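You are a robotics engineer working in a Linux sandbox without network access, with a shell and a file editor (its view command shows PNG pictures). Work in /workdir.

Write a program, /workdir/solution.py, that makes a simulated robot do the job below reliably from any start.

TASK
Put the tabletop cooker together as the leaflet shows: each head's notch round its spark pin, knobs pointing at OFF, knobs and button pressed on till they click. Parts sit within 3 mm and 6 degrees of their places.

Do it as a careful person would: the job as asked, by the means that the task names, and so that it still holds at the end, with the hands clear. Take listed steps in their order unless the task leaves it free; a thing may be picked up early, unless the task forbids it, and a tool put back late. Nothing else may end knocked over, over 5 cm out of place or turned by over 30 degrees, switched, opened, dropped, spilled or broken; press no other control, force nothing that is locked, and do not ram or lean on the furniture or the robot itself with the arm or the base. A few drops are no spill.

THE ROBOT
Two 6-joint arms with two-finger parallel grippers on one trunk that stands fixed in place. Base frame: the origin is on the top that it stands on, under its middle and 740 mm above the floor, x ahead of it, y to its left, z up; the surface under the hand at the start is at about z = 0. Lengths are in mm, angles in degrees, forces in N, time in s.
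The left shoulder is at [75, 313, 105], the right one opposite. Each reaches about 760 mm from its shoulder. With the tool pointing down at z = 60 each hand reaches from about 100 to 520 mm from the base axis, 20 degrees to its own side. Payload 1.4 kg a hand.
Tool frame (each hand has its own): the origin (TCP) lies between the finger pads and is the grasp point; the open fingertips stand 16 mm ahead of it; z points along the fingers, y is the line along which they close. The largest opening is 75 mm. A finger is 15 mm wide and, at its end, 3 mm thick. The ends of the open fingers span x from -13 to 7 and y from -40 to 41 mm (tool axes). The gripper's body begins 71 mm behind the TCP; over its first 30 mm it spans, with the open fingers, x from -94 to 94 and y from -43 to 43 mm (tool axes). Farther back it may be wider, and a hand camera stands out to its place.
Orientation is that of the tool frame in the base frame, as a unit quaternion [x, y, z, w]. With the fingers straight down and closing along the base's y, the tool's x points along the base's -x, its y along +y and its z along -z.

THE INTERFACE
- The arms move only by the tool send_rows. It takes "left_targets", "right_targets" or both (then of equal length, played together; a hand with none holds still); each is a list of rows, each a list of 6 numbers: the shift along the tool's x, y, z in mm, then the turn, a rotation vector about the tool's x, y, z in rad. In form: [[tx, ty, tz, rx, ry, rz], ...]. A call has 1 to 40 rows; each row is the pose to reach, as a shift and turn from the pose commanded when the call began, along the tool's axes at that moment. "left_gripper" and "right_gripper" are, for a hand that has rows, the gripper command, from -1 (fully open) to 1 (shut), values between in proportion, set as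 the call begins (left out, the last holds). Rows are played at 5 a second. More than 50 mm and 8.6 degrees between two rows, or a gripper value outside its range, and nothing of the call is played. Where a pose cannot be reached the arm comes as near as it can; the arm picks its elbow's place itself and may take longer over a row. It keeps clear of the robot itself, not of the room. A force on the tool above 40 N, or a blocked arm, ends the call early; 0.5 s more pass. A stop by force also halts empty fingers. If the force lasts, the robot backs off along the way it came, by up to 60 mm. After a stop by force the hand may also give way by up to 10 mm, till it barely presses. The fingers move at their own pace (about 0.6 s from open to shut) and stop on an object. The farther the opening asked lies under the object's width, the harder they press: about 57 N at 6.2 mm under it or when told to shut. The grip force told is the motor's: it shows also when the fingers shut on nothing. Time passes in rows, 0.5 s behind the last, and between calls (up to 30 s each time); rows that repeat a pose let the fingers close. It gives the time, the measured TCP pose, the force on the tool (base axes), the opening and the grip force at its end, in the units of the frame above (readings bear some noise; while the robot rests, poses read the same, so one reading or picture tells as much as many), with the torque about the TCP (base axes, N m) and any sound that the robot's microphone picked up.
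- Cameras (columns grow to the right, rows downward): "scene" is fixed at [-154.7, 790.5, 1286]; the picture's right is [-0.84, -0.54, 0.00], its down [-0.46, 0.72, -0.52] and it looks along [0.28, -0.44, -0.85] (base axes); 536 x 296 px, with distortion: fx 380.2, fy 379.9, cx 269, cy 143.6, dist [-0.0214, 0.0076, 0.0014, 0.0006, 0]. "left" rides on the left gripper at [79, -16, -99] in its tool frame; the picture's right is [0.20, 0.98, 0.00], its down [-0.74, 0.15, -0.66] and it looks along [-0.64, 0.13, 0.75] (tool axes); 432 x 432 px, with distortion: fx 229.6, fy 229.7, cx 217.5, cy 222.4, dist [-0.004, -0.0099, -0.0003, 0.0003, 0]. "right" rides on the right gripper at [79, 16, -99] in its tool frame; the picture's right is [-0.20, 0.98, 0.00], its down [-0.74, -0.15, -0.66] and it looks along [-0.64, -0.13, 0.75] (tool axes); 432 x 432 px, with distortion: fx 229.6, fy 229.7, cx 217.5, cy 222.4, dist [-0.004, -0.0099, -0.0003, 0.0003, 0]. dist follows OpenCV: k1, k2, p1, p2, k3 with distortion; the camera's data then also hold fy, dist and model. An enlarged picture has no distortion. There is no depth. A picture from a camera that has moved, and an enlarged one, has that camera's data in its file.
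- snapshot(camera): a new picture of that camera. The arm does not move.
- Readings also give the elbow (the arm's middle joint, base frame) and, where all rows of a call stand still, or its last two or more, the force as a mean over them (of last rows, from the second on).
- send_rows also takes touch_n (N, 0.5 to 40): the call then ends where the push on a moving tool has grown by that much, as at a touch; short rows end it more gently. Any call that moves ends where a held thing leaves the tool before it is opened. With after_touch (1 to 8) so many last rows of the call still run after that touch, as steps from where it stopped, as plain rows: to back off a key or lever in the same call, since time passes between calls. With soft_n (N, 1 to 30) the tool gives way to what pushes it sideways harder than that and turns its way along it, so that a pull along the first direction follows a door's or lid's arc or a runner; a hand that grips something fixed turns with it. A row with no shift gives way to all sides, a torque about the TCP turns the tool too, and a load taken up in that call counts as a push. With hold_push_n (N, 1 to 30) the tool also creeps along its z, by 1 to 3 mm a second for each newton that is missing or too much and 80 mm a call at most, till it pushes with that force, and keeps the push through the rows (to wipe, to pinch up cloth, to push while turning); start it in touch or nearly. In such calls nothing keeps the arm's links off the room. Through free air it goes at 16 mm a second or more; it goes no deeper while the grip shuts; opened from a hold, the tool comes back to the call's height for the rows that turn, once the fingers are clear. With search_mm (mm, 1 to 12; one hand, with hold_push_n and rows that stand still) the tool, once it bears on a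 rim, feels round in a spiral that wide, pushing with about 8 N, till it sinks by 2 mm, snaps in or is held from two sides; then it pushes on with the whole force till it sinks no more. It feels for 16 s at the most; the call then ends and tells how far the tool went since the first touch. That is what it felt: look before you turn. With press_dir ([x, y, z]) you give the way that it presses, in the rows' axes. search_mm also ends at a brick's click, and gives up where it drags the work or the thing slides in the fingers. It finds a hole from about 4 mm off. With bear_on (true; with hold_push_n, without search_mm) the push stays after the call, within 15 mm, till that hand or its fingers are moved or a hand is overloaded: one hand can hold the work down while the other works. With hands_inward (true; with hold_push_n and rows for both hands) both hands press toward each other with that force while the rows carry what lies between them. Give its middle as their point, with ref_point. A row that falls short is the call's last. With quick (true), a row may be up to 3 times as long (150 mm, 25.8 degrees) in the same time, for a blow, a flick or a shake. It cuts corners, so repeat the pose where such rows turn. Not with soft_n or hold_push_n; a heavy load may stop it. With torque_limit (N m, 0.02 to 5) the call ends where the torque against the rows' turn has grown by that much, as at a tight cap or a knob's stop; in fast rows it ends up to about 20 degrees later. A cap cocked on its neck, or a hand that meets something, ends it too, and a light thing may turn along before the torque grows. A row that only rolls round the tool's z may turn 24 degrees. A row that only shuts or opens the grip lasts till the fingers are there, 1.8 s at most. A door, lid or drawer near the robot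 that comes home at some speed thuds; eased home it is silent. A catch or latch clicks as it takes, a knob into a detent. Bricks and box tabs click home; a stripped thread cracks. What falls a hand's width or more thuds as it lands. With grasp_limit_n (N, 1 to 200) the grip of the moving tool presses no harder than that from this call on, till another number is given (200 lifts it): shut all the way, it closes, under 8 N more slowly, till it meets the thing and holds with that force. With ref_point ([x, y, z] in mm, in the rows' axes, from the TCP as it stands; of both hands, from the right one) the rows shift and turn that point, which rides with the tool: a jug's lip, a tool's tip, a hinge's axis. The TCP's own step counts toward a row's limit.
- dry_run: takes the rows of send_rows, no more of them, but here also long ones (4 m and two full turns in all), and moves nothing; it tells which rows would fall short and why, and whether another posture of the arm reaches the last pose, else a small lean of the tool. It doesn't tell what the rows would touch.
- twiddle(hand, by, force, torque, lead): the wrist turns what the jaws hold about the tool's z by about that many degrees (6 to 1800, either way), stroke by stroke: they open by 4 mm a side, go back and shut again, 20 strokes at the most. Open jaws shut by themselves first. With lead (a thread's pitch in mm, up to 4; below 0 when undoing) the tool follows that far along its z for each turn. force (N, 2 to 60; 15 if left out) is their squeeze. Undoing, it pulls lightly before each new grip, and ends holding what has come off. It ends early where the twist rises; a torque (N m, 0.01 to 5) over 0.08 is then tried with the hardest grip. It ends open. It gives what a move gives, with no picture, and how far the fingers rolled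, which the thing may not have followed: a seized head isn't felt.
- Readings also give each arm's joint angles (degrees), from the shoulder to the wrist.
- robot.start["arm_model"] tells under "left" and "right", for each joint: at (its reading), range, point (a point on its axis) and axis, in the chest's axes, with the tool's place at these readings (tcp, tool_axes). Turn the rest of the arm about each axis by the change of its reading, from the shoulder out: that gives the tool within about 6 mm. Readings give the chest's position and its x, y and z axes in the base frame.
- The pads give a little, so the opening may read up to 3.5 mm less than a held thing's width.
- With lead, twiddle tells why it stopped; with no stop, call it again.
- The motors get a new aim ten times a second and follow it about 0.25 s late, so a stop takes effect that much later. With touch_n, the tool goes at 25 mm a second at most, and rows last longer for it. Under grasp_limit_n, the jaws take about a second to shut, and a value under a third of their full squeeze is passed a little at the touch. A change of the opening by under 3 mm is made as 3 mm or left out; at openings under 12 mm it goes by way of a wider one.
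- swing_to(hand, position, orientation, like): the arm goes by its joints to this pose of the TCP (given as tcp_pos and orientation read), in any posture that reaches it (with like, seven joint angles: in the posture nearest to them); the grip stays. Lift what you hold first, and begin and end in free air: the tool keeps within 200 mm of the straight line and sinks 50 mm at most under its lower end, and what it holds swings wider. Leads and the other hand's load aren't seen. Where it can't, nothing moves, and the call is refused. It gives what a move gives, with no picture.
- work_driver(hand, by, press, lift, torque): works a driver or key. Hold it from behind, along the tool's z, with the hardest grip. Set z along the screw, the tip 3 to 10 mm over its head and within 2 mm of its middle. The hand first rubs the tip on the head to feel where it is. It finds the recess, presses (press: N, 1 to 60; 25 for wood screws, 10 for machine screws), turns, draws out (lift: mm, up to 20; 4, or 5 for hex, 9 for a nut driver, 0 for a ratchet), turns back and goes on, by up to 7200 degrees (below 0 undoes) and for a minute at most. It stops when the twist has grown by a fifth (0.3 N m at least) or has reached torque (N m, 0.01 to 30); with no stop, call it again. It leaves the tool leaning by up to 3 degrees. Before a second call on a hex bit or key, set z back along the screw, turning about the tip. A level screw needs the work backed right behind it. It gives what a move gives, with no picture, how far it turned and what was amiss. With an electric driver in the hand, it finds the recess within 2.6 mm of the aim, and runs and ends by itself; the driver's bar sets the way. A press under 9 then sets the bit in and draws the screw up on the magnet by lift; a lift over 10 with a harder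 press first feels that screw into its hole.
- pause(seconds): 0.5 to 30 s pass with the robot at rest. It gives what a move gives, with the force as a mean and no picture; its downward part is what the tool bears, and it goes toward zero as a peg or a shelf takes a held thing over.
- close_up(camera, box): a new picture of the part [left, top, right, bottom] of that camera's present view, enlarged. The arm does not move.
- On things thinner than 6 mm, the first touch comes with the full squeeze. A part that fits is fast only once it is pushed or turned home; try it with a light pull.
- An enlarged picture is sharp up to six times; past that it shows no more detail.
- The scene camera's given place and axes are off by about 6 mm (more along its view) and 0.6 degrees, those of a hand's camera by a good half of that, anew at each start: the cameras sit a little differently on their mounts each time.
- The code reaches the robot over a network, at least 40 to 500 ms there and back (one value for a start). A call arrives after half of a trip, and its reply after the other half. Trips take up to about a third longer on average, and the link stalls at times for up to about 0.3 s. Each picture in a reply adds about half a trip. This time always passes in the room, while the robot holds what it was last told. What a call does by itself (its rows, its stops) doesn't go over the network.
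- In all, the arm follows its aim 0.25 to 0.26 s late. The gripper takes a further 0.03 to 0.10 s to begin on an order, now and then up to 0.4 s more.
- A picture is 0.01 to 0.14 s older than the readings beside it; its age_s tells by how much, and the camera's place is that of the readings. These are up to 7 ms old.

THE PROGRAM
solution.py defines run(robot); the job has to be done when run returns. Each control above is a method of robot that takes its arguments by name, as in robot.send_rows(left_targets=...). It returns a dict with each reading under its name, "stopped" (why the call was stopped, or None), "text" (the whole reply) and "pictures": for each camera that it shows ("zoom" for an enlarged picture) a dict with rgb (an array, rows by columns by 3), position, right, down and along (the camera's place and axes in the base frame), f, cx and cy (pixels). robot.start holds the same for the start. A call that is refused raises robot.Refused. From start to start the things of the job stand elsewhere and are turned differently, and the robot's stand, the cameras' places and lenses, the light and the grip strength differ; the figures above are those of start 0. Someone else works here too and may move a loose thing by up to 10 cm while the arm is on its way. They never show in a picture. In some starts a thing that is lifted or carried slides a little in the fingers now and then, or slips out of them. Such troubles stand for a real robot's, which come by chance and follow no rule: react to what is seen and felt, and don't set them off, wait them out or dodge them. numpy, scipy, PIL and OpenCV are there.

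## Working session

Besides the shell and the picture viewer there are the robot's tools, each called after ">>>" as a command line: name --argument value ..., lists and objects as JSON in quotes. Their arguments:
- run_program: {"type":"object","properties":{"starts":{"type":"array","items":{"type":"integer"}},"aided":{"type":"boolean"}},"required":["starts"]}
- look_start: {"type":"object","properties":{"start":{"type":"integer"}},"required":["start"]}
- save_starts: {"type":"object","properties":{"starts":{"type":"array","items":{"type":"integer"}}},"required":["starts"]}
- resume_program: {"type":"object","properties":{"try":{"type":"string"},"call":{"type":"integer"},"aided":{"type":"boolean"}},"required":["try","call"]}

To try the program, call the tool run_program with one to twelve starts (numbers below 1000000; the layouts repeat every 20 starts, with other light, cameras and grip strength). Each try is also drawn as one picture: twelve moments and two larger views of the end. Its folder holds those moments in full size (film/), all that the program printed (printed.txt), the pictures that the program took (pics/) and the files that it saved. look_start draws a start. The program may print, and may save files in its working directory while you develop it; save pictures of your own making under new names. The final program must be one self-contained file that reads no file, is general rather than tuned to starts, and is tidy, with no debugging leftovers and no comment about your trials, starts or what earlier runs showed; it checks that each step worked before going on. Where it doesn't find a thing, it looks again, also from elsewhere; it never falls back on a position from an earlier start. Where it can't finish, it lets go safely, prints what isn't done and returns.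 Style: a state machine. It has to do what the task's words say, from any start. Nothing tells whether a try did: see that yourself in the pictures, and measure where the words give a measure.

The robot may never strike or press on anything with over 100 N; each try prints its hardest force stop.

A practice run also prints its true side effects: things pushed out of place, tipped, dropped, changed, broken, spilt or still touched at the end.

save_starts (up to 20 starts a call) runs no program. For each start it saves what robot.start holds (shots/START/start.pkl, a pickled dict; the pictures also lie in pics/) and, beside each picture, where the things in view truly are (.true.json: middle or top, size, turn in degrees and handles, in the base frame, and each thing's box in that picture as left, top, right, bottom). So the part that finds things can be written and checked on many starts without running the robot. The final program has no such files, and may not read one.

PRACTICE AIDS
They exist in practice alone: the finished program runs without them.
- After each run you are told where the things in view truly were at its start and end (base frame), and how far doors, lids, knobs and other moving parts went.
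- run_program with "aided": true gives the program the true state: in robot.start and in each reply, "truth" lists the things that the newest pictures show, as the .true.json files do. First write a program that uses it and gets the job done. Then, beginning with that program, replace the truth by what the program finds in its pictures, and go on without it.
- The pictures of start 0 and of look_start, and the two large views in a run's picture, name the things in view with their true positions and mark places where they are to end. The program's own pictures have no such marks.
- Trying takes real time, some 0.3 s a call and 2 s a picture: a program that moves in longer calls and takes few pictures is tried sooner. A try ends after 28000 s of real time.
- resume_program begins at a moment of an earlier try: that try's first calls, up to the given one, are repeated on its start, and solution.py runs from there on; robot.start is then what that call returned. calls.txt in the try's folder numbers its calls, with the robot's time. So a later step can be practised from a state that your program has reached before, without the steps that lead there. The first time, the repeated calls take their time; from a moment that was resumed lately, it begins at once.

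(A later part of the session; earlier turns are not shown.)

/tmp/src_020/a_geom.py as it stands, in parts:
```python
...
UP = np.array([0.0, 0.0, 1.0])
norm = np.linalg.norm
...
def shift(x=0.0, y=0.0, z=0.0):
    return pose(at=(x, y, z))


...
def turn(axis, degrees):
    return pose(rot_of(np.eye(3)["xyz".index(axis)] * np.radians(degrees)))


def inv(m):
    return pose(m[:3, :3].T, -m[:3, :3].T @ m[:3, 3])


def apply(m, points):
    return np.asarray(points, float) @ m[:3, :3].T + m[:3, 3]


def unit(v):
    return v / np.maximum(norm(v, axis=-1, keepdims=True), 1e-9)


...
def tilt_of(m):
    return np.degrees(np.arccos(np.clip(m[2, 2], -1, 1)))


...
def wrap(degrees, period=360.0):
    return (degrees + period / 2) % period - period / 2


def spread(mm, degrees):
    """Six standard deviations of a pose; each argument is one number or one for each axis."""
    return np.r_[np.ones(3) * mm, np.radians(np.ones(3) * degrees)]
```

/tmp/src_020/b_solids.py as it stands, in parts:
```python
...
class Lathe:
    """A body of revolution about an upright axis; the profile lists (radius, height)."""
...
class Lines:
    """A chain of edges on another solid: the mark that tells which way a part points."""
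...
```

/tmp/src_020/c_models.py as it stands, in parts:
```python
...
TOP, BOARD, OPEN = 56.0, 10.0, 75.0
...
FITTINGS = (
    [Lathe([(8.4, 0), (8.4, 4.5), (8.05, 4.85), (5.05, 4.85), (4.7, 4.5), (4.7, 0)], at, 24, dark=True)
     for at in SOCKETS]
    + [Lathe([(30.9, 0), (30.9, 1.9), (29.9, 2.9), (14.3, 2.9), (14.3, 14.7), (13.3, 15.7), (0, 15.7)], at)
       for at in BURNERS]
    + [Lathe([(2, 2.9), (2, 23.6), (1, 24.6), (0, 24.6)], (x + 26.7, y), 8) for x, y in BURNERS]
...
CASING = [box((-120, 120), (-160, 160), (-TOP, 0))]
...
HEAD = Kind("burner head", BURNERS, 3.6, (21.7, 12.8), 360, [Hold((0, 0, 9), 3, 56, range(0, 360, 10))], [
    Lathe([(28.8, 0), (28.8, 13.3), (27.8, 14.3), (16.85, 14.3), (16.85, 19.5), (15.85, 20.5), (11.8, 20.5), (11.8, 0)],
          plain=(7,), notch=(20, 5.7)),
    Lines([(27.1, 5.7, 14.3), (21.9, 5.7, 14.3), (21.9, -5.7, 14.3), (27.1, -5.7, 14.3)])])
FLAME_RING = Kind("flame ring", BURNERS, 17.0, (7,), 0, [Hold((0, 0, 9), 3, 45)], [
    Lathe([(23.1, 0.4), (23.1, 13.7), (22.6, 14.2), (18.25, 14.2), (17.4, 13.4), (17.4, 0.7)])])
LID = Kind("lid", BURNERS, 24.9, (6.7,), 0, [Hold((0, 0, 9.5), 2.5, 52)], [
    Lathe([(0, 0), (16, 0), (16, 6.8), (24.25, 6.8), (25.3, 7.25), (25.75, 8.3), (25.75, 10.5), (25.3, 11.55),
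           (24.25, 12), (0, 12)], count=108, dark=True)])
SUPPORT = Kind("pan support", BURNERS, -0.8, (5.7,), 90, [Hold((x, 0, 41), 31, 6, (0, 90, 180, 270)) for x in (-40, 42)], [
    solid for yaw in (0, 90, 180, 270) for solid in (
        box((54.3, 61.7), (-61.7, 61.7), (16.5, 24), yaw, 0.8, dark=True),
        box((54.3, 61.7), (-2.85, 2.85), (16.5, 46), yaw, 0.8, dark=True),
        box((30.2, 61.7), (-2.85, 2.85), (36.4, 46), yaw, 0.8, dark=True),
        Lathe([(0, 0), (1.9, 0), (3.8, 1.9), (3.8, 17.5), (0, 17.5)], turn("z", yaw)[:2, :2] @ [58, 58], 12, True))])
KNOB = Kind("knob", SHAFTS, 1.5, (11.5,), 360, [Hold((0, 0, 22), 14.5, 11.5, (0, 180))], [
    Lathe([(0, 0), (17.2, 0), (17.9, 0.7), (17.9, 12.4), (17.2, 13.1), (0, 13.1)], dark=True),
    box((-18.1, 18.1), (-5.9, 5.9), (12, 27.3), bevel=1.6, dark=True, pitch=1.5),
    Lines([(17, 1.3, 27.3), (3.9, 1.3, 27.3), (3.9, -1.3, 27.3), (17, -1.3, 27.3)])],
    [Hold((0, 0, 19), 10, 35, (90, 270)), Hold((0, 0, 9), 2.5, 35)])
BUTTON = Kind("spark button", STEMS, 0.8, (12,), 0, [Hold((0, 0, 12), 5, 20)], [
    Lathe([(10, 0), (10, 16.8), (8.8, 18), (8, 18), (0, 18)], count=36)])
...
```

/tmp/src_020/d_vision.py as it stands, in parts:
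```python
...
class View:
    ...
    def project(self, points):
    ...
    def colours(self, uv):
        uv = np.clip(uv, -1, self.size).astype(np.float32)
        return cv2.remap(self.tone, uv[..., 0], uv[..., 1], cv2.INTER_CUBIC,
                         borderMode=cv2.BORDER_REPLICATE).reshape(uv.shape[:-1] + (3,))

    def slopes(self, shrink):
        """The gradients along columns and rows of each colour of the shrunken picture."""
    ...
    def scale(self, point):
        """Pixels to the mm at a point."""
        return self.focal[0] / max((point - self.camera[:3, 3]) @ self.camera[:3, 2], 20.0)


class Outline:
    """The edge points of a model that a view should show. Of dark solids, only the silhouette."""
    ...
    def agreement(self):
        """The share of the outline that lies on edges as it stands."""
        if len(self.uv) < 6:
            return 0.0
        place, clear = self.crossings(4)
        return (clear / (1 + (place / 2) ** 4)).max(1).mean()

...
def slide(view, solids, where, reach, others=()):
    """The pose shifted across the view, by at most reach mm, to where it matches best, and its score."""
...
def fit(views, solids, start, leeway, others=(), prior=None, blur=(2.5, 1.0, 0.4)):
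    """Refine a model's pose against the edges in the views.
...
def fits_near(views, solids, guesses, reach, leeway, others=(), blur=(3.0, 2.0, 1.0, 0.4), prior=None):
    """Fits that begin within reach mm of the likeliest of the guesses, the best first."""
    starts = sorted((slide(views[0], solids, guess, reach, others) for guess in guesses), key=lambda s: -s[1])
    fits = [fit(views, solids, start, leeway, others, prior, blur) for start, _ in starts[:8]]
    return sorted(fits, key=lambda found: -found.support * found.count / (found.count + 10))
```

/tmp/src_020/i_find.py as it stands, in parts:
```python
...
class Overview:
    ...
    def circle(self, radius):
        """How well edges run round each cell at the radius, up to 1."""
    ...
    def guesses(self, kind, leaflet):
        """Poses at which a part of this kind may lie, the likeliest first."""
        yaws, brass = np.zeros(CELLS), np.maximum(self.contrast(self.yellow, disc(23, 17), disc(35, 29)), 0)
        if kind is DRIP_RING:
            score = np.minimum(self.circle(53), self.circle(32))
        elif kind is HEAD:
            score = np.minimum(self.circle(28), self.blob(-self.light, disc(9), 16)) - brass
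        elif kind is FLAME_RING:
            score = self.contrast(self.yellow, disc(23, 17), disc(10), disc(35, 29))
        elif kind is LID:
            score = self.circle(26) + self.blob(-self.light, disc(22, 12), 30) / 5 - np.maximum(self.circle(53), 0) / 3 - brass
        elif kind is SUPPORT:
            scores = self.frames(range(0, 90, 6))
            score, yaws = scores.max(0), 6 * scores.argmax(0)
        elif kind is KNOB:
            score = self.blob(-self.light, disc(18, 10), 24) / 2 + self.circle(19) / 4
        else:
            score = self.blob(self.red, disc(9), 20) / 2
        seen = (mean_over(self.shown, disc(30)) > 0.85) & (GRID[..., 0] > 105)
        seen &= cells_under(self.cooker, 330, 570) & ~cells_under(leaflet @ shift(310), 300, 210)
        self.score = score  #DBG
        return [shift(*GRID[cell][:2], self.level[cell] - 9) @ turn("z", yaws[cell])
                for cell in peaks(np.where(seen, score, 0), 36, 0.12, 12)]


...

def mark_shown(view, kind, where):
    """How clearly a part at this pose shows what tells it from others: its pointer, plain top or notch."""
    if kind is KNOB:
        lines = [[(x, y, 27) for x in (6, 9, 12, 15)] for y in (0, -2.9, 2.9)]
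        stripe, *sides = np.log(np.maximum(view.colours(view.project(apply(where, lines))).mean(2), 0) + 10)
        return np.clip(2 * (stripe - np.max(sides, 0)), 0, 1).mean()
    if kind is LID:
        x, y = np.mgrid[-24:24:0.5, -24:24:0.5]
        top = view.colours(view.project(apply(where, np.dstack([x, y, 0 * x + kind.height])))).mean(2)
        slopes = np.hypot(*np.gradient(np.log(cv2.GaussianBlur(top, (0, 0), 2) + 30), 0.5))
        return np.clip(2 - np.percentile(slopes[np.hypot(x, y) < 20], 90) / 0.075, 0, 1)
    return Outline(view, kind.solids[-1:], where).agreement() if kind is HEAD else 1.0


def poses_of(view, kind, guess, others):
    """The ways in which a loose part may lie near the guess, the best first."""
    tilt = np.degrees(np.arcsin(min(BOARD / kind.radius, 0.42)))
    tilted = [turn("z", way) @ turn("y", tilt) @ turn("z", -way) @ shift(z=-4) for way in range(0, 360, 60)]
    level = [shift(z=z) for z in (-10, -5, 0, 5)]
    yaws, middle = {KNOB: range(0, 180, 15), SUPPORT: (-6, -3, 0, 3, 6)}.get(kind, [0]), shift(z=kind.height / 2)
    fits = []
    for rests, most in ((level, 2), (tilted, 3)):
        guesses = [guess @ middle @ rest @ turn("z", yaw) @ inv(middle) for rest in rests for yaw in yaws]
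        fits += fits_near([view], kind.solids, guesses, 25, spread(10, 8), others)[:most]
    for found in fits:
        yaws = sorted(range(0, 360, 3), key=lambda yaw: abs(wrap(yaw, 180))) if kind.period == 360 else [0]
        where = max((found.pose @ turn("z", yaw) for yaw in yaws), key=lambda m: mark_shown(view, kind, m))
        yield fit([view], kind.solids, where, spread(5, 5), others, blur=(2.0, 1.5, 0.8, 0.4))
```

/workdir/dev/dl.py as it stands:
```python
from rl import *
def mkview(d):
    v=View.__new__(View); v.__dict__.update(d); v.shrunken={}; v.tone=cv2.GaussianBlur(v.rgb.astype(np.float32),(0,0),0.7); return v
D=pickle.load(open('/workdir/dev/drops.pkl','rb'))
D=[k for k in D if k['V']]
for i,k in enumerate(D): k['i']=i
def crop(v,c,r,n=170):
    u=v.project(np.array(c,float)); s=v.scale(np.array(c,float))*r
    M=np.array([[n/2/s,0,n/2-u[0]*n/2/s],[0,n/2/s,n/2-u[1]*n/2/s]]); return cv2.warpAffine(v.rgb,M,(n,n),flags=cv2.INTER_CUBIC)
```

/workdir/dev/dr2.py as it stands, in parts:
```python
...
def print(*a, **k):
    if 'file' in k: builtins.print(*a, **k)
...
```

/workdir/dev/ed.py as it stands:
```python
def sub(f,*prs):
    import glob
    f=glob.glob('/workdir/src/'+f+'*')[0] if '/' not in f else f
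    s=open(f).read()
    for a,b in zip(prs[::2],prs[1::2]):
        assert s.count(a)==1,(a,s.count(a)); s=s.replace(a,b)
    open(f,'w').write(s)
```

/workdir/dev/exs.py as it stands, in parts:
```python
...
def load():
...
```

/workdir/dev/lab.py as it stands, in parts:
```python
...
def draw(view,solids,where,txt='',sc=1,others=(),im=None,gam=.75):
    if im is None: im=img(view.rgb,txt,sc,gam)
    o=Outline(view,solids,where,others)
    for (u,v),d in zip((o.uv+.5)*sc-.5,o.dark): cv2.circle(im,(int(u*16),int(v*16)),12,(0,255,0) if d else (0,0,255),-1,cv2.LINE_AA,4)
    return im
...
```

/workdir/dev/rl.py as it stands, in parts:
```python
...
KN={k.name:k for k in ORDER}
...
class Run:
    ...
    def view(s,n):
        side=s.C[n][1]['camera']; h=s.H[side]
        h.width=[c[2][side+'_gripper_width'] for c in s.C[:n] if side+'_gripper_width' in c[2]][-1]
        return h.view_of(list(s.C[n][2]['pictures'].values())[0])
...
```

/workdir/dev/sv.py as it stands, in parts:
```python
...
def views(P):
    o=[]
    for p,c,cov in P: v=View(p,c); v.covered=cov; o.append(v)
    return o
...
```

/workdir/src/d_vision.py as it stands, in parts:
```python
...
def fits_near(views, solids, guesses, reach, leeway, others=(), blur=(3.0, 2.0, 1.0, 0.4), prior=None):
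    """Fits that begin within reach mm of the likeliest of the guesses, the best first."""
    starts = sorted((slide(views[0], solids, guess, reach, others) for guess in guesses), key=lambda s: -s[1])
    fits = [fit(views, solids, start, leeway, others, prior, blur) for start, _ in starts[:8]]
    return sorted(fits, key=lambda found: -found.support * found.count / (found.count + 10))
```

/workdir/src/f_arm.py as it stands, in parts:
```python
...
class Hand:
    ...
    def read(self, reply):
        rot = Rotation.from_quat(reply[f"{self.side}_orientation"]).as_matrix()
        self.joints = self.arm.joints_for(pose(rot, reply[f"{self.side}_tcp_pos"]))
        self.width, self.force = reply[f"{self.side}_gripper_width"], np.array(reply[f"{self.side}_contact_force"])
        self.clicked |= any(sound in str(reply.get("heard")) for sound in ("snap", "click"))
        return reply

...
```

View /workdir/dev/m.png

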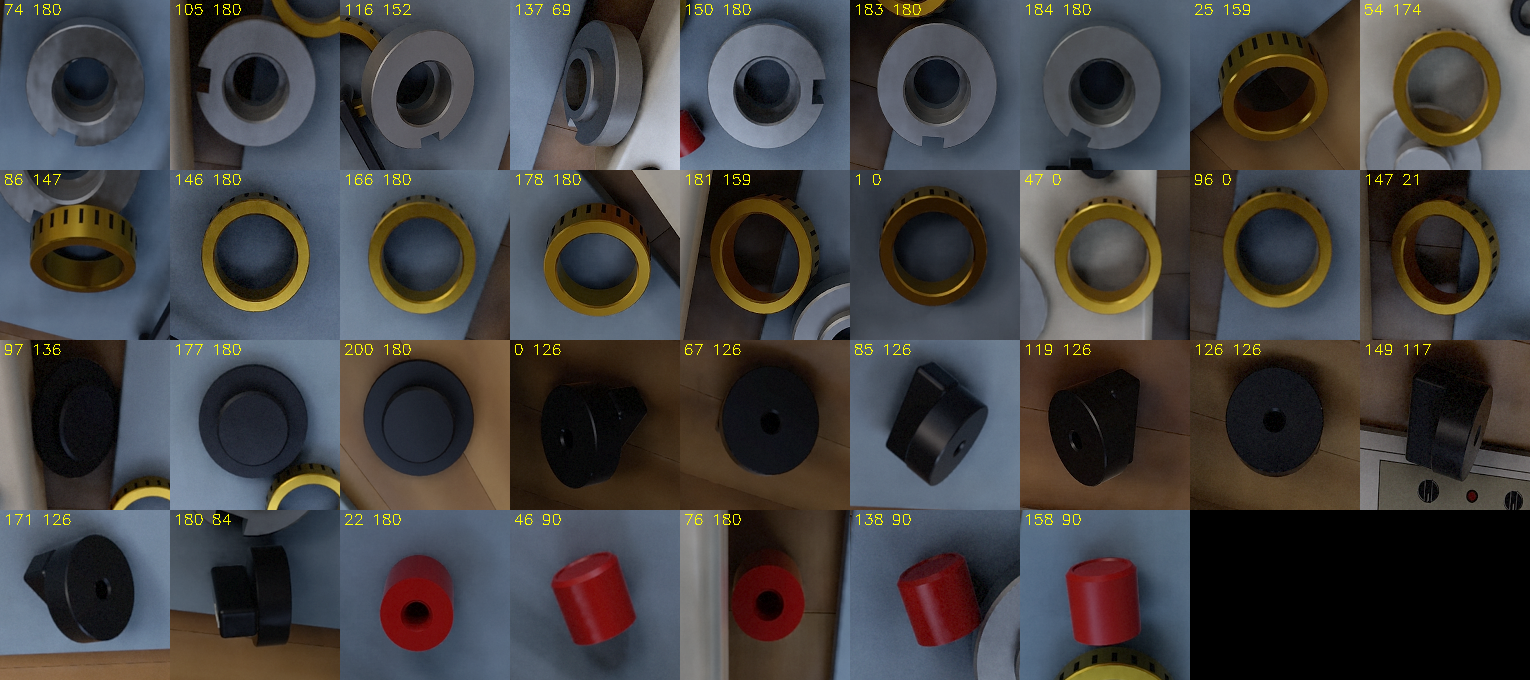

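```bash
cd /workdir/dev; rm -rf /tmp/src_022; cp -r ../src /tmp/src_022; cat > /tmp/e.py <<'EOF'
from ed import sub
sub('c_','''    Lathe([(28.8, 0), (28.8, 13.3), (27.8, 14.3), (16.85, 14.3), (16.85, 19.5), (15.85, 20.5), (11.8, 20.5), (11.8, 0)],
          plain=(7,), notch=(20, 5.7)),''','''    Lathe([(15, 0), (28.8, 0), (28.8, 13.3), (27.8, 14.3), (16.85, 14.3), (16.85, 19.5), (15.85, 20.5), (11.8, 20.5),
           (11.8, 13), (15, 13), (15, 0)], plain=(8, 9, 10), notch=(20, 5.7)),''',
'''(17.4, 13.4), (17.4, 0.7)])])''','''(17.4, 13.4), (17.4, 0.7), (23.1, 0.4)], plain=(6,))])''',
'''Lathe([(10, 0), (10, 16.8), (8.8, 18), (8, 18), (0, 18)], count=36)''','''Lathe([(0, 0), (3.8, 0), (10, 0), (10, 16.8), (8.8, 18), (8, 18), (0, 18)], count=36)''')
sub('i_','''def poses_of(view, kind, guess, others):
    """The ways in which a loose part may lie near the guess, the best first."""
    tilt = np.degrees(np.arcsin(min(BOARD / kind.radius, 0.42)))
    tilted = [turn("z", way) @ turn("y", tilt) @ turn("z", -way) @ shift(z=-4) for way in range(0, 360, 60)]
    level = [shift(z=z) for z in (-10, -5, 0, 5)]
    yaws, middle = {KNOB: range(0, 180, 15), SUPPORT: (-6, -3, 0, 3, 6)}.get(kind, [0]), shift(z=kind.height / 2)
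    fits = []
    for rests, most in ((level, 2), (tilted, 3)):
        guesses = [guess @ middle @ rest @ turn("z", yaw) @ inv(middle) for rest in rests for yaw in yaws]
        fits += fits_near([view], kind.solids, guesses, 25, spread(10, 8), others)[:most]
''','''def grounded(kind, rot):
    """The pose of a part that is turned so and touches the level ground, its middle over the origin."""
    return shift(*-apply(rot, kind.middle)[:2], -apply(rot, kind.skin)[:, 2].min()) @ rot


def rests(kind, tilts, heights, pitch=15):
    """Poses of a part that is tilted in all directions, about pitch degrees apart."""
    yaws = {KNOB: range(0, 180, pitch), SUPPORT: (-6, -3, 0, 3, 6)}.get(kind, [0])
    for tilt, yaw in itertools.product(tilts, yaws):
        for way in np.arange(0, 360, 360 / (1 + int(360 * np.sin(np.radians(tilt)) / pitch))):
            rest = grounded(kind, turn("z", way) @ turn("y", tilt) @ turn("z", yaw - way))
            yield from (shift(z=height) @ rest for height in heights)


def poses_of(view, kind, guess, others, fallen):
    """The ways in which a loose part may lie near the guess. One that has fallen may lie any way up."""
    tilt = np.degrees(np.arcsin(min(BOARD / kind.radius, 0.42)))
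    groups = [rests(kind, [0], (-10, -5, 0, 5)), rests(kind, [tilt], (-9, -2), int(tilt * 0.6) + 1)]
    if fallen:
        groups += [rests(kind, tilts, (-9, 0, 12), 20) for tilts in ((20, 38, 56), (73, 90), (108, 126, 144), (162, 180))]
    fits = [found for group in groups
            for found in fits_near([view], kind.solids, [guess @ rest for rest in group], 25, spread(10, 8), others)[:2]]
''',
'''    if kind is LID:
        x, y''','''    if kind is FLAME_RING:
        eye = apply(inv(where), view.camera[:3, 3])
        angles = np.arctan2(eye[1], eye[0]) + np.linspace(-0.8, 0.8, 100)
        wall = [np.c_[23 * np.cos(angles), 23 * np.sin(angles), np.full(100, z)] for z in (9.5, 10.5, 3.7, 4.7)]
        upper, lower = abs(np.diff(view.colours(view.project(apply(where, wall))).mean(2))).reshape(2, -1).mean(1)
        return np.clip(2 * upper / (upper + lower + 1e-6) - 0.5, 0, 1)
    if kind is LID:
        x, y''')
EOF
./py /tmp/e.py; cat > tb.py <<'EOF'
from dl import *
import multiprocessing as mp
def one(k):
    kind=KN[k['kind']]; rng=np.random.default_rng(k['i']); c=np.array(k['true']['centre']); t=time.time()
    V=[mkview(v) for v in k['V']]
    guess=shift(*c[:2]+rng.uniform(-8,8,2),9 if c[2]<58 else 56)@turn('z',k['true']['yaw'] if kind is SUPPORT else 0)
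    others=[(CASING+FITTINGS,k['ck'])]+[(KN[n].solids,m) for n,m in k['parts'] if norm(m[:2,3]-c[:2])<170]
    F=[f for f in poses_of(V[0],kind,guess,others,True) if f.count>25]
    rows=[]
    for f in F:
        G=[fits_near([v],kind.solids,[f.pose],8,spread(4,1),others)[0] for v in V[1:]]
        rows.append(dict(pose=f.pose,s=[g.support for g in [f]+G],m=[float(mark_shown(v,kind,g.pose)) for v,g in zip(V,[f]+G)],P=[g.pose for g in [f]+G],
            ok=abs(tilt_of(f.pose)-k['true']['tilt'])<9 and norm(apply(f.pose,kind.middle)-c)<13))
    return k['i'],rows,time.time()-t
if __name__=='__main__':
    S=[k for k in D if (k['true']['tilt']>12 or k['i']%4==0) and any(a in k['kind'] for a in sys.argv[1:])]
    try: O=pickle.load(open('tb.pkl','rb'))
    except: O={}
    for i,rows,t in mp.Pool(2).imap(one,S):
        O[i]=rows; k=D[i]; sc=lambda r:np.mean(np.array(r['s'][:2])*(.5+.5*np.array(r['m'][:2])))
        f=lambda rs:'-' if not rs else (lambda r:f"t{tilt_of(r['pose']):.0f} {np.round(r['s'][:2],2)} {np.round(r['m'][:2],1)}")(max(rs,key=sc))
        good=max(rows,key=sc)['ok'] if rows else 0
        if not good or k['true']['tilt']>45: print(i,k['kind'],k['true']['tilt'],'OK ' if good else 'BAD',f([r for r in rows if r['ok']]),'|',f([r for r in rows if not r['ok']]),'%.0fs'%t,flush=True)
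    print(len(S)); pickle.dump(O,open('tb.pkl','wb'))
EOF
timeout 570 ./py tb.py head flame lid button knob | sort -k2,3 -s
```

```text
73
74 burner head 180 OK  t179 [0.7  0.68] [0.6 0.4] | t2 [0.39 0.36] [0.9 0.9] 9s
105 burner head 180 OK  t179 [0.63 0.59] [0.6 0.2] | t24 [0.44 0.29] [0.9 0.7] 8s
116 burner head 152 OK  t152 [0.64 0.6 ] [0.6 0.3] | t29 [0.42 0.4 ] [1. 1.] 8s
137 burner head 69 OK  t69 [0.78 0.8 ] [1.  0.9] | t112 [0.44 0.46] [0.5 0.3] 7s
150 burner head 180 BAD t178 [0.6  0.65] [0.6 0.2] | t3 [0.45 0.44] [1. 1.] 8s
183 burner head 180 OK  t179 [0.68 0.71] [0.6 0.3] | t24 [0.48 0.38] [0.9 1. ] 9s
184 burner head 180 OK  t179 [0.66 0.6 ] [0.6 0.3] | t2 [0.39 0.39] [1. 1.] 9s
25 flame ring 159 OK  t161 [0.81 0.83] [1. 1.] | t20 [0.82 0.84] [0. 0.] 7s
54 flame ring 174 OK  t173 [0.83 0.84] [0.8 1. ] | t152 [0.64 0.45] [0.5 0.8] 7s
86 flame ring 147 OK  t148 [0.78 0.8 ] [1. 1.] | t32 [0.81 0.78] [0. 0.] 6s
96 flame ring 0 BAD t1 [0.73 0.7 ] [0.5 0.5] | t179 [0.79 0.8 ] [0.4 0.4] 7s
146 flame ring 180 OK  t180 [0.77 0.85] [1. 1.] | t0 [0.84 0.88] [0. 0.] 7s
166 flame ring 180 OK  t179 [0.89 0.89] [1. 1.] | t0 [0.83 0.78] [0. 0.] 7s
178 flame ring 180 OK  t179 [0.89 0.83] [1. 1.] | t1 [0.89 0.9 ] [0. 0.] 7s
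181 flame ring 159 OK  t160 [0.83 0.79] [1.  0.9] | t20 [0.84 0.84] [0.  0.1] 7s
149 knob 117 BAD - | t99 [0.5  0.31] [0.2 0.1] 20s
0 knob 126 OK  t125 [0.39 0.45] [0.3 0. ] | t67 [0.47 0.14] [0. 0.] 20s
67 knob 126 OK  t125 [0.72 0.64] [0. 0.] | t150 [0.51 0.39] [0. 0.] 20s
85 knob 126 OK  t125 [0.82 0.73] [0.2 0. ] | t102 [0.61 0.38] [0.1 0. ] 20s
119 knob 126 OK  t126 [0.49 0.52] [0.1 0. ] | t158 [0.3  0.29] [0.6 0. ] 20s
126 knob 126 BAD - | t152 [0.53 0.26] [0. 0.] 20s
171 knob 126 OK  t126 [0.61 0.49] [0.1 0. ] | t77 [0.37 0.24] [0.7 0. ] 21s
223 knob 126 BAD - | t156 [0.63 0.25] [0.1 0. ] 21s
180 knob 84 OK  t84 [0.67 0.77] [0.2 1. ] | t101 [0.46 0.22] [0.2 0.2] 23s
84 lid 0 BAD t1 [0.91 0.91] [1. 1.] | t179 [0.91 0.91] [1. 1.] 5s
97 lid 136 BAD t138 [0.57 0.49] [1. 1.] | t42 [0.56 0.54] [1. 1.] 5s
177 lid 180 OK  t179 [0.83 0.8 ] [1. 1.] | t1 [0.83 0.8 ] [1. 1.] 6s
200 lid 180 BAD t179 [0.92 0.91] [1. 1.] | t1 [0.92 0.91] [1. 1.] 6s
140 lid 23 BAD t23 [0.73 0.78] [1. 1.] | t157 [0.73 0.78] [1. 1.] 6s
148 lid 26 BAD t25 [0.71 0.75] [1. 1.] | t155 [0.71 0.75] [1. 1.] 6s
22 spark button 180 OK  t179 [0.72 0.76] [1. 1.] | t155 [0.55 0.43] [1. 1.] 5s
46 spark button 90 BAD - | t81 [0.69 0.35] [1. 1.] 5s
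76 spark button 180 BAD - | t165 [0.58 0.5 ] [1. 1.] 5s
138 spark button 90 OK  t88 [0.63 0.43] [1. 1.] | t103 [0.37 0.35] [1. 1.] 5s
158 spark button 90 BAD t95 [0.66 0.33] [1. 1.] | t94 [0.71 0.33] [1. 1.] 5s
```

```bash
cd /workdir/dev; grep -c 'def grounded' ../src/i_find.py; cat > /tmp/e.py <<'EOF'
from ed import sub
sub('c_','''    Lines([(27.1, 5.7, 14.3), (21.9, 5.7, 14.3), (21.9, -5.7, 14.3), (27.1, -5.7, 14.3)])])''',
'''    Lines([(x, y * side, z) for side, z in ((1, 14.3), (-1, 0))
           for x, y in ((27.1, 5.7), (21.9, 5.7), (21.9, -5.7), (27.1, -5.7))])])''')
sub('b_','''            points.append(foot + np.outer(low + (high - low) * np.array([0.2, 0.5, 0.8]), UP))
            tangents.append(np.tile(UP, (3, 1)))''','''            points.append(foot + np.outer(low + (high - low) * self.rungs, UP))
            tangents.append(np.tile(UP, (len(self.rungs), 1)))''',
'''plain=(), notch=None):
        self.profile, self.at, self.dark = np.array(profile, float), np.r_[at, 0.0], dark
''','''plain=(), notch=None, rungs=3):
        self.profile, self.at, self.dark = np.array(profile, float), np.r_[at, 0.0], dark
        self.rungs = np.linspace(0.2, 0.8, rungs)
''')
sub('c_','(0, 18)], count=36)','(0, 18)], count=36, rungs=8)')
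sub('i_','''    if kind is KNOB:
        lines''','''    eye = apply(inv(where), view.camera[:3, 3])
    if kind is KNOB and unit(eye)[2] > 0.3:
        lines''','''        eye = apply(inv(where), view.camera[:3, 3])
        angles''','''        angles''',
'''        return np.clip(2 - np.percentile(slopes[np.hypot(x, y) < 20], 90) / 0.075, 0, 1)''',
'''        plain = np.clip(2 - np.percentile(slopes[np.hypot(x, y) < 20], 90) / 0.075, 0, 1)
        boss = Outline(view, [Lathe([(0, 0), (15.6, 0)])], where @ shift(z=18.8 * (eye[2] > 0))).agreement()
        return plain * (1 - boss if eye[2] > 0 else boss)''',
'(-9, 0, 12), 20)','(-9, 0, 12), 18)')
EOF
./py /tmp/e.py; cat > tb.py <<'EOF'
from dl import *
import multiprocessing as mp
def one(k):
    kind=KN[k['kind']]; rng=np.random.default_rng(k['i']); c=np.array(k['true']['centre']); t=time.time()
    V=[mkview(v) for v in k['V'][:2]]
    guess=shift(*c[:2]+rng.uniform(-8,8,2),9 if c[2]<58 else 56)@turn('z',k['true']['yaw'] if kind is SUPPORT else 0)
    others=[(CASING+FITTINGS,k['ck'])]+[(KN[n].solids,m) for n,m in k['parts'] if norm(m[:2,3]-c[:2])<170]
    F=[f for v in V for f in poses_of(v,kind,guess,others,True) if f.count>25]
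    rows=[]
    for f in F:
        G=[fits_near([v],kind.solids,[f.pose],8,spread(4,1),others)[0] for v in V]
        rows.append(dict(pose=f.pose,s=[g.support for g in G],m=[float(mark_shown(v,kind,g.pose)) for v,g in zip(V,G)],P=[g.pose for g in G],
            ok=abs(tilt_of(f.pose)-k['true']['tilt'])<9 and norm(apply(f.pose,kind.middle)-c)<13))
    return k['i'],rows,time.time()-t
if __name__=='__main__':
    S=[k for k in D if (k['true']['tilt']>12 or k['i']%4==0) and any(a in k['kind'] for a in sys.argv[1:])]
    try: O=pickle.load(open('tb.pkl','rb'))
    except: O={}
    for i,rows,t in mp.Pool(2).imap(one,S):
        O[i]=rows; k=D[i]; sc=lambda r:np.mean(np.array(r['s'][:2])*(.5+.5*np.array(r['m'][:2])))
        f=lambda rs:'-' if not rs else (lambda r:f"t{tilt_of(r['pose']):.0f} z{apply(r['pose'],KN[k['kind']].middle)[2]-k['true']['centre'][2]:.0f} {np.round(r['s'][:2],2)} {np.round(r['m'][:2],1)}")(max(rs,key=sc))
        good=max(rows,key=sc)['ok'] if rows else 0
        if not good or k['true']['tilt']>45 or k['kind']=='lid': print(i,k['kind'],k['true']['tilt'],'OK ' if good else 'BAD',f([r for r in rows if r['ok']]),'|',f([r for r in rows if not r['ok']]),'%.0fs'%t,flush=True)
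    print(len(S)); pickle.dump(O,open('tb.pkl','wb'))
EOF
timeout 575 ./py tb.py lid button knob | sort -k2,2 -s
```

```text
1
34
0 knob 126 OK  t126 z1 [0.75 0.58] [1. 1.] | t109 z10 [0.18 0.63] [1. 1.] 46s
67 knob 126 OK  t130 z-2 [0.67 0.34] [1. 1.] | t153 z-1 [0.5  0.34] [1. 1.] 43s
85 knob 126 OK  t125 z-3 [0.83 0.72] [1. 1.] | t64 z-3 [0.33 0.66] [1. 1.] 49s
119 knob 126 OK  t126 z-2 [0.83 0.78] [1. 1.] | t155 z-6 [0.36 0.5 ] [1. 1.] 45s
126 knob 126 OK  t130 z-1 [0.59 0.37] [1. 1.] | t157 z-3 [0.42 0.45] [1. 1.] 47s
149 knob 117 BAD - | t60 z10 [0.29 0.66] [1. 1.] 46s
171 knob 126 OK  t125 z-4 [0.87 0.89] [1. 1.] | t92 z-2 [0.29 0.61] [1. 1.] 45s
180 knob 84 OK  t85 z-3 [0.68 0.77] [1. 1.] | t68 z6 [0.33 0.61] [1. 1.] 51s
223 knob 126 OK  t127 z-4 [0.72 0.7 ] [1. 1.] | t156 z-2 [0.63 0.23] [1. 1.] 43s
4 lid 25 OK  t24 z-2 [0.89 0.89] [0.9 0.9] | t156 z4 [0.89 0.89] [0.1 0.1] 10s
23 lid 29 OK  t28 z-1 [0.89 0.87] [0.9 0.9] | t17 z-2 [0.89 0.48] [0.9 0.9] 10s
44 lid 0 OK  t0 z-3 [0.91 0.91] [0.7 0.8] | t35 z-3 [0.9 0.4] [0.9 0.9] 12s
66 lid 23 OK  t22 z-2 [0.84 0.85] [0.9 0.9] | t36 z-2 [0.25 0.84] [0.9 0.9] 12s
84 lid 0 OK  t1 z-1 [0.9  0.91] [0.8 0.9] | t33 z-2 [0.9  0.37] [0.9 0.9] 11s
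97 lid 136 BAD t138 z-2 [0.57 0.48] [0.4 0.2] | t42 z-6 [0.57 0.55] [0.6 0.8] 10s
140 lid 23 OK  t24 z-2 [0.73 0.78] [0.8 0.8] | t156 z4 [0.73 0.78] [0.2 0.2] 12s
148 lid 26 OK  t25 z-2 [0.71 0.75] [0.8 0.8] | t153 z4 [0.71 0.74] [0.2 0.2] 11s
172 lid 0 OK  t2 z-2 [0.92 0.92] [0.9 0.9] | t34 z-2 [0.34 0.91] [0.9 0.9] 12s
177 lid 180 OK  t179 z0 [0.83 0.81] [0.8 0.8] | t33 z-7 [0.38 0.81] [0.8 0.7] 12s
192 lid 0 OK  t1 z-0 [0.92 0.91] [0.9 0.9] | t24 z-0 [0.91 0.39] [0.9 0.9] 11s
200 lid 180 OK  t179 z2 [0.92 0.91] [0.7 0.7] | t1 z-5 [0.92 0.91] [0.3 0.3] 11s
22 spark button 180 OK  t179 z2 [0.71 0.73] [1. 1.] | t155 z-6 [0.48 0.61] [1. 1.] 12s
46 spark button 90 OK  t93 z5 [0.65 0.32] [1. 1.] | t100 z7 [0.32 0.64] [1. 1.] 12s
76 spark button 180 BAD - | t165 z1 [0.62 0.55] [1. 1.] 9s
138 spark button 90 OK  t85 z10 [0.39 0.71] [1. 1.] | t85 z-16 [0.39 0.7 ] [1. 1.] 11s
158 spark button 90 BAD t95 z8 [0.63 0.36] [1. 1.] | t77 z5 [0.32 0.71] [1. 1.] 11s
```

```bash
cd /workdir/dev; cat > tv.py <<'EOF'
from dl import *
O=pickle.load(open('tb.pkl','rb')); ims=[]
for i in map(int,sys.argv[1:]):
    k=D[i]; kind=KN[k['kind']]; r=max(O[i],key=lambda r:np.mean(np.array(r['s'])*(.5+.5*np.array(r['m']))))
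    R=Run('023_start'+k['run'])
    print(i,[[(t['centre'],t['yaw'],t['tilt']) for t in R.C[n][2]['truth'] if t['name']==k['true']['name'] and norm(np.array(t['centre'])-k['true']['centre'])<40] for n in k['looks']])
    for v,P,s in zip(k['V'],r['P'],r['s']):
        v=mkview(v); im=draw(v,kind.solids,P,sc=2,gam=.5); u=(v.project(apply(P,kind.middle))*2).astype(int); h=int(2*v.scale(P[:3,3])*(kind.radius+12))
        im=cv2.resize(cv2.getRectSubPix(im,(2*h,2*h),(float(u[0]),float(u[1]))),(260,260),interpolation=cv2.INTER_AREA); cv2.putText(im,f'{i} {s:.2f}',(3,14),0,.5,(0,255,255)); ims.append(im)
out(ims,6)
EOF
./py tv.py 46 76 138 158 149 67 126 97 0
```

```text
46 [[([374.0, 410.0, 20.0], -38.0, 90)], [([374.0, 410.0, 20.0], -38.0, 90)], [([374.0, 410.0, 20.0], -38.0, 90)]]
76 [[([341.0, 249.0, 9.0], 132.0, 180)], [([341.0, 249.0, 9.0], 132.0, 180)], [([341.0, 249.0, 9.0], 132.0, 180)]]
138 [[([409.0, 298.0, 20.0], -60.0, 90)], [([409.0, 298.0, 20.0], -60.0, 90)], [([409.0, 298.0, 20.0], -60.0, 90)]]
158 [[([290.0, 312.0, 20.0], -69.0, 90)], [([290.0, 312.0, 20.0], -69.0, 90)], [([290.0, 312.0, 20.0], -69.0, 90)]]
149 [[([527.0, -43.0, 16.0], 74.0, 117)], [([527.0, -43.0, 16.0], 74.0, 117)], [([527.0, -43.0, 16.0], 74.0, 117)]]
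67 [[([590.0, 381.0, 13.0], -178.0, 126)], [([590.0, 381.0, 13.0], -178.0, 126)], [([590.0, 381.0, 13.0], -178.0, 126)]]
126 [[([583.0, 344.0, 13.0], 13.0, 126)], [([583.0, 344.0, 13.0], 13.0, 126)], [([583.0, 344.0, 13.0], 13.0, 126)]]
97 [[([292.0, 263.0, 21.0], 55.0, 136)], [([292.0, 263.0, 21.0], 55.0, 136)], [([292.0, 263.0, 21.0], 55.0, 136)]]
0 [[([586.0, 391.0, 13.0], -95.0, 126)], [([586.0, 391.0, 13.0], -95.0, 126)], [([586.0, 391.0, 13.0], -95.0, 126)]]
```

View /workdir/dev/m.png

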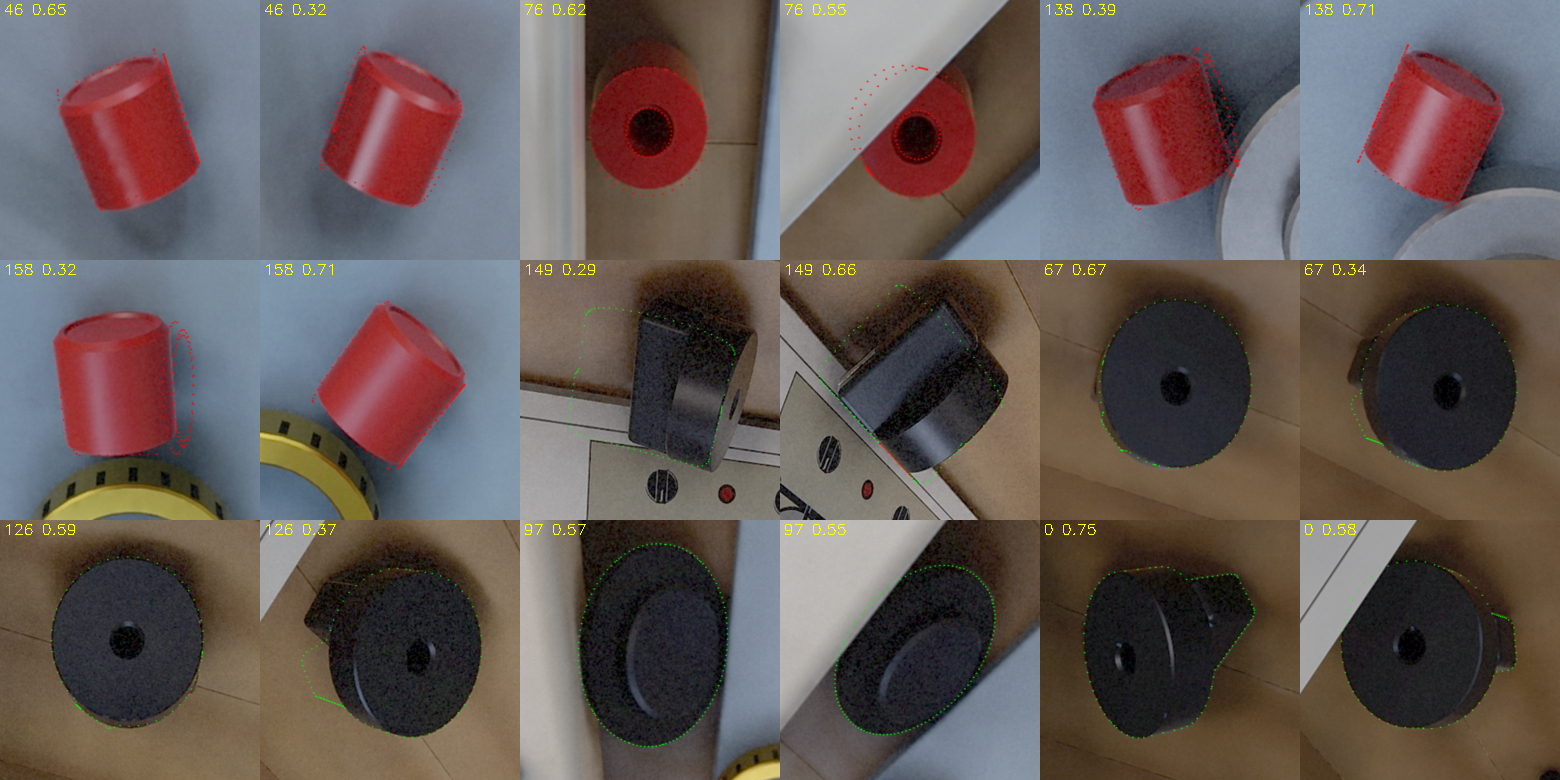

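```bash
cd /workdir/dev; cat > /tmp/e.py <<'EOF'
from ed import sub
sub('d_','''    starts = sorted((slide(views[0], solids, guess, reach, others) for guess in guesses), key=lambda s: -s[1])
''','''    starts = sorted((slide(views[0], solids, guess, reach, others) for guess in guesses), key=lambda s: -s[1])
    starts = sorted(starts[:60], key=lambda s: -s[1] - sum(slide(view, solids, s[0], 14, others)[1] for view in views[1:]))
''')
s=open('/workdir/src/i_find.py').read()
a=s.index('def mark_shown')
s=s[:a]+'''def mark_shown(view, kind, where):
    """How clearly a part at this pose shows what tells its kind and which way round it lies, from 0 to 1."""
    def tones(x, y, z):
        return np.maximum(view.colours(view.project(apply(where, np.dstack(np.broadcast_arrays(x, y, z))))).mean(2), 0)

    eye = unit(apply(inv(where), view.camera[:3, 3]))
    if kind is KNOB and eye[2] > 0.3:
        pointer, *sides = np.log(tones([6, 9, 12, 15], np.c_[[0, -2.9, 2.9]], 27) + 10)
        return np.clip(2 * (pointer - np.max(sides, 0)), 0, 1).mean()
    if kind is FLAME_RING:
        wall = 23 * np.exp(1j * (np.arctan2(eye[1], eye[0]) + np.linspace(-0.8, 0.8, 100)))
        ports, skirt = abs(np.diff(tones(wall.real, wall.imag, np.c_[[9.5, 10.5, 3.7, 4.7]]))).reshape(2, -1).mean(1)
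        return np.clip(2 * ports / (ports + skirt + 1e-6) - 0.5, 0, 1)
    if kind is LID:
        x, y = np.mgrid[-24:24:0.5, -24:24:0.5]
        slopes = np.hypot(*np.gradient(np.log(cv2.GaussianBlur(tones(x, y, kind.height), (0, 0), 2) + 30), 0.5))
        plain = np.clip(2 - np.percentile(slopes[np.hypot(x, y) < 20], 90) / 0.075, 0, 1)
        rings = np.outer(np.arange(8, 18.1, 0.5), np.exp(1j * np.radians(range(0, 360, 3))))
        sectors = tones(rings.real, rings.imag, 18.8 * (eye[2] > 0)).reshape(len(rings), 8, -1).mean(2)
        face, rim = abs(sectors[3:] - sectors[:-3]).reshape(2, -1, 8).max(1)
        boss = np.clip(np.median(rim / (face + 0.3)) - 1.2, 0, 1)
        return plain * (1 - boss if eye[2] > 0 else boss)
    return Outline(view, kind.solids[-1:], where).agreement() if kind is HEAD else 1.0


def grounded(kind, rot):
    """The pose of a part that is turned so and touches the level ground, its middle over the origin."""
    return shift(*-apply(rot, kind.middle)[:2], -apply(rot, kind.skin)[:, 2].min()) @ rot


def rests(kind, tilts, heights, pitch):
    """Poses of a part that is tilted in all directions, about pitch degrees apart."""
    for tilt in tilts:
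        for way in np.linspace(0, 360, 1 + int(360 * np.sin(np.radians(tilt)) / pitch), endpoint=False):
            spins = {KNOB: range(0, 180, 15) if tilt < 100 else [90], SUPPORT: np.arange(-6, 7, 3) - way}.get(kind, [-way])
            for spin, height in itertools.product(spins, heights):
                yield shift(z=height) @ grounded(kind, turn("z", way) @ turn("y", tilt) @ turn("z", spin))


def poses_of(views, kind, guess, others, fallen):
    """The ways in which a loose part may lie near the guess. One that has fallen may lie any way up."""
    tilt = np.degrees(np.arcsin(min(BOARD / kind.radius, 0.42)))
    groups = [rests(kind, [0], (-10, -5, 0, 5), 1), rests(kind, [tilt], (-10, -4), tilt * 0.7)]
    if fallen:
        groups += [rests(kind, tilts, (-9, 0, 12), 16) for tilts in ((20, 38, 56), (73, 90), (108, 126, 144), (162, 180))]
    yaws = sorted(range(0, 360, 3), key=lambda yaw: abs(wrap(yaw, 180))) if kind.period == 360 else [0]
    for group in groups:
        for found in fits_near(views, kind.solids, [guess @ rest for rest in group], 25, spread(10, 8), others)[:3]:
            where = max((found.pose @ turn("z", yaw) for yaw in yaws), key=lambda m: mark_shown(views[0], kind, m))
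            yield fit(views, kind.solids, where, spread(5, 5), others, blur=(2.0, 1.5, 0.8, 0.4))


'''
open('/workdir/src/i_find.py','w').write(s)
sub('c_','''    Lines([(x, y * side, z) for side, z in ((1, 14.3), (-1, 0))
           for x, y in ((27.1, 5.7), (21.9, 5.7), (21.9, -5.7), (27.1, -5.7))])])''',
'''    *(Lines([(27.1, 5.7, z), (21.9, 5.7, z), (21.9, -5.7, z), (27.1, -5.7, z)]) for z in (0, 14.3))])''')
sub('i_','''    return Outline(view, kind.solids[-1:], where).agreement() if kind is HEAD else 1.0''','''    if kind is HEAD:
        _, lower_notch, upper_notch = kind.solids
        return Outline(view, [upper_notch if eye[2] > 0 else lower_notch], where).agreement()
    return 1.0''')
sub('/workdir/dev/tb.py','[f for v in V for f in poses_of(v,kind,guess,others,True) if f.count>25]','[f for f in poses_of(V,kind,guess,others,True) if f.count>25]')
EOF
./py /tmp/e.py; timeout 575 ./py tb.py lid button knob | sort -k2,2 -s
```

```text
34
0 knob 126 OK  t126 z1 [0.75 0.59] [1. 1.] | t152 z2 [0.3  0.34] [1. 1.] 24s
67 knob 126 OK  t125 z-2 [0.7  0.59] [1. 1.] | t155 z0 [0.49 0.32] [1. 1.] 25s
85 knob 126 OK  t123 z-1 [0.82 0.6 ] [1. 1.] | t139 z-7 [0.46 0.6 ] [1. 1.] 27s
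119 knob 126 OK  t126 z-3 [0.83 0.78] [1. 1.] | t49 z12 [0.6  0.39] [1. 1.] 24s
126 knob 126 OK  t119 z-1 [0.6  0.38] [1. 1.] | t116 z2 [0.51 0.33] [1. 1.] 25s
149 knob 117 OK  t116 z-4 [0.72 0.55] [1. 0.] | t100 z-5 [0.46 0.34] [1.  0.6] 25s
171 knob 126 OK  t126 z-4 [0.86 0.89] [1. 1.] | t163 z4 [0.35 0.42] [1. 1.] 25s
180 knob 84 OK  t85 z0 [0.67 0.77] [1. 1.] | t133 z-13 [0.27 0.43] [1. 1.] 24s
223 knob 126 OK  t128 z-0 [0.72 0.67] [1. 1.] | t160 z-5 [0.47 0.34] [1. 1.] 25s
4 lid 25 OK  t26 z-1 [0.88 0.88] [1. 1.] | t16 z-2 [0.88 0.5 ] [1. 1.] 10s
23 lid 29 OK  t29 z-1 [0.89 0.87] [1. 1.] | t17 z-2 [0.89 0.48] [1. 1.] 10s
44 lid 0 OK  t3 z-2 [0.9  0.91] [0.9 1. ] | t177 z5 [0.9  0.91] [0. 0.] 11s
66 lid 23 OK  t21 z-2 [0.84 0.85] [1. 1.] | t159 z4 [0.84 0.85] [0. 0.] 10s
84 lid 0 OK  t2 z-0 [0.9  0.91] [1. 1.] | t33 z-1 [0.33 0.9 ] [1. 1.] 11s
97 lid 136 OK  t136 z8 [0.49 0.42] [1. 1.] | t35 z4 [0.34 0.35] [1. 1.] 10s
140 lid 23 OK  t23 z1 [0.72 0.78] [1. 1.] | t156 z7 [0.72 0.78] [0. 0.] 11s
148 lid 26 OK  t26 z-0 [0.71 0.74] [1. 1.] | t154 z6 [0.71 0.74] [0. 0.] 11s
172 lid 0 OK  t2 z-1 [0.91 0.92] [1. 1.] | t34 z-2 [0.34 0.91] [1. 1.] 11s
177 lid 180 OK  t175 z5 [0.82 0.82] [1. 1.] | t33 z-7 [0.37 0.81] [1. 1.] 10s
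192 lid 0 OK  t1 z-0 [0.92 0.91] [1. 1.] | t23 z-0 [0.91 0.38] [1. 1.] 10s
200 lid 180 OK  t176 z-1 [0.91 0.91] [1. 1.] | t34 z-5 [0.91 0.35] [1. 1.] 7s
22 spark button 180 OK  t179 z2 [0.69 0.73] [1. 1.] | t1 z3 [0.45 0.44] [1. 1.] 11s
46 spark button 90 OK  t87 z-4 [0.63 0.35] [1. 1.] | t100 z5 [0.34 0.62] [1. 1.] 11s
76 spark button 180 BAD - | t165 z1 [0.62 0.55] [1. 1.] 8s
138 spark button 90 OK  t82 z8 [0.66 0.32] [1. 1.] | t137 z-2 [0.43 0.48] [1. 1.] 9s
158 spark button 90 BAD t98 z-0 [0.35 0.71] [1. 1.] | t77 z-1 [0.35 0.71] [1. 1.] 10s
```

```bash
cd /workdir/dev; cat > /tmp/a.py <<'EOF'
from dl import *
ims=[]
for i in (158,46,138):
    k=D[i]; kind=BUTTON; V=[mkview(v) for v in k['V'][:2]]; c=np.array(k['true']['centre']); row=[]
    for way in range(0,360,15):
        g=shift(*c[:2],9)@grounded(kind,turn('z',way)@turn('y',90))
        s=[slide(v,kind.solids,g,14) for v in V]
        F=[fit([v],kind.solids,w,spread(5,3)) for v,(w,_) in zip(V,s)]
        row.append((way,[round(float(x[1]),2) for x in s],[round(float(f.support),2) for f in F],F,min(f.support for f in F)))
    print(i,[r[:3] for r in sorted(row,key=lambda r:-sum(r[2]))[:5]])
    F=max(row,key=lambda r:r[4])[3]
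    for v,f in zip(V,F):
        o=Outline(v,kind.solids,f.pose); im=img(v.rgb,sc=4)
        for u in (o.uv+.5)*4-.5: cv2.circle(im,tuple(u.round().astype(int)),1,(0,255,255),-1)
        u=v.project(apply(f.pose,kind.middle))*4; ims.append(cv2.getRectSubPix(im,(500,500),tuple(map(float,u))))
out(ims[:3],3)
EOF
./py /tmp/a.py
```

```text
158 [(195, [0.5, 0.51], [0.7, 0.72]), (210, [0.48, 0.48], [0.7, 0.67]), (105, [0.56, 0.58], [0.5, 0.7]), (285, [0.53, 0.53], [0.42, 0.68]), (15, [0.5, 0.49], [0.54, 0.48])]
46 [(240, [0.5, 0.5], [0.65, 0.67]), (225, [0.52, 0.5], [0.65, 0.66]), (135, [0.58, 0.59], [0.64, 0.61]), (150, [0.54, 0.57], [0.63, 0.62]), (330, [0.6, 0.53], [0.62, 0.62])]
138 [(210, [0.57, 0.57], [0.68, 0.76]), (300, [0.57, 0.61], [0.61, 0.68]), (120, [0.53, 0.62], [0.54, 0.7]), (30, [0.52, 0.52], [0.54, 0.57]), (270, [0.47, 0.36], [0.46, 0.31])]
```

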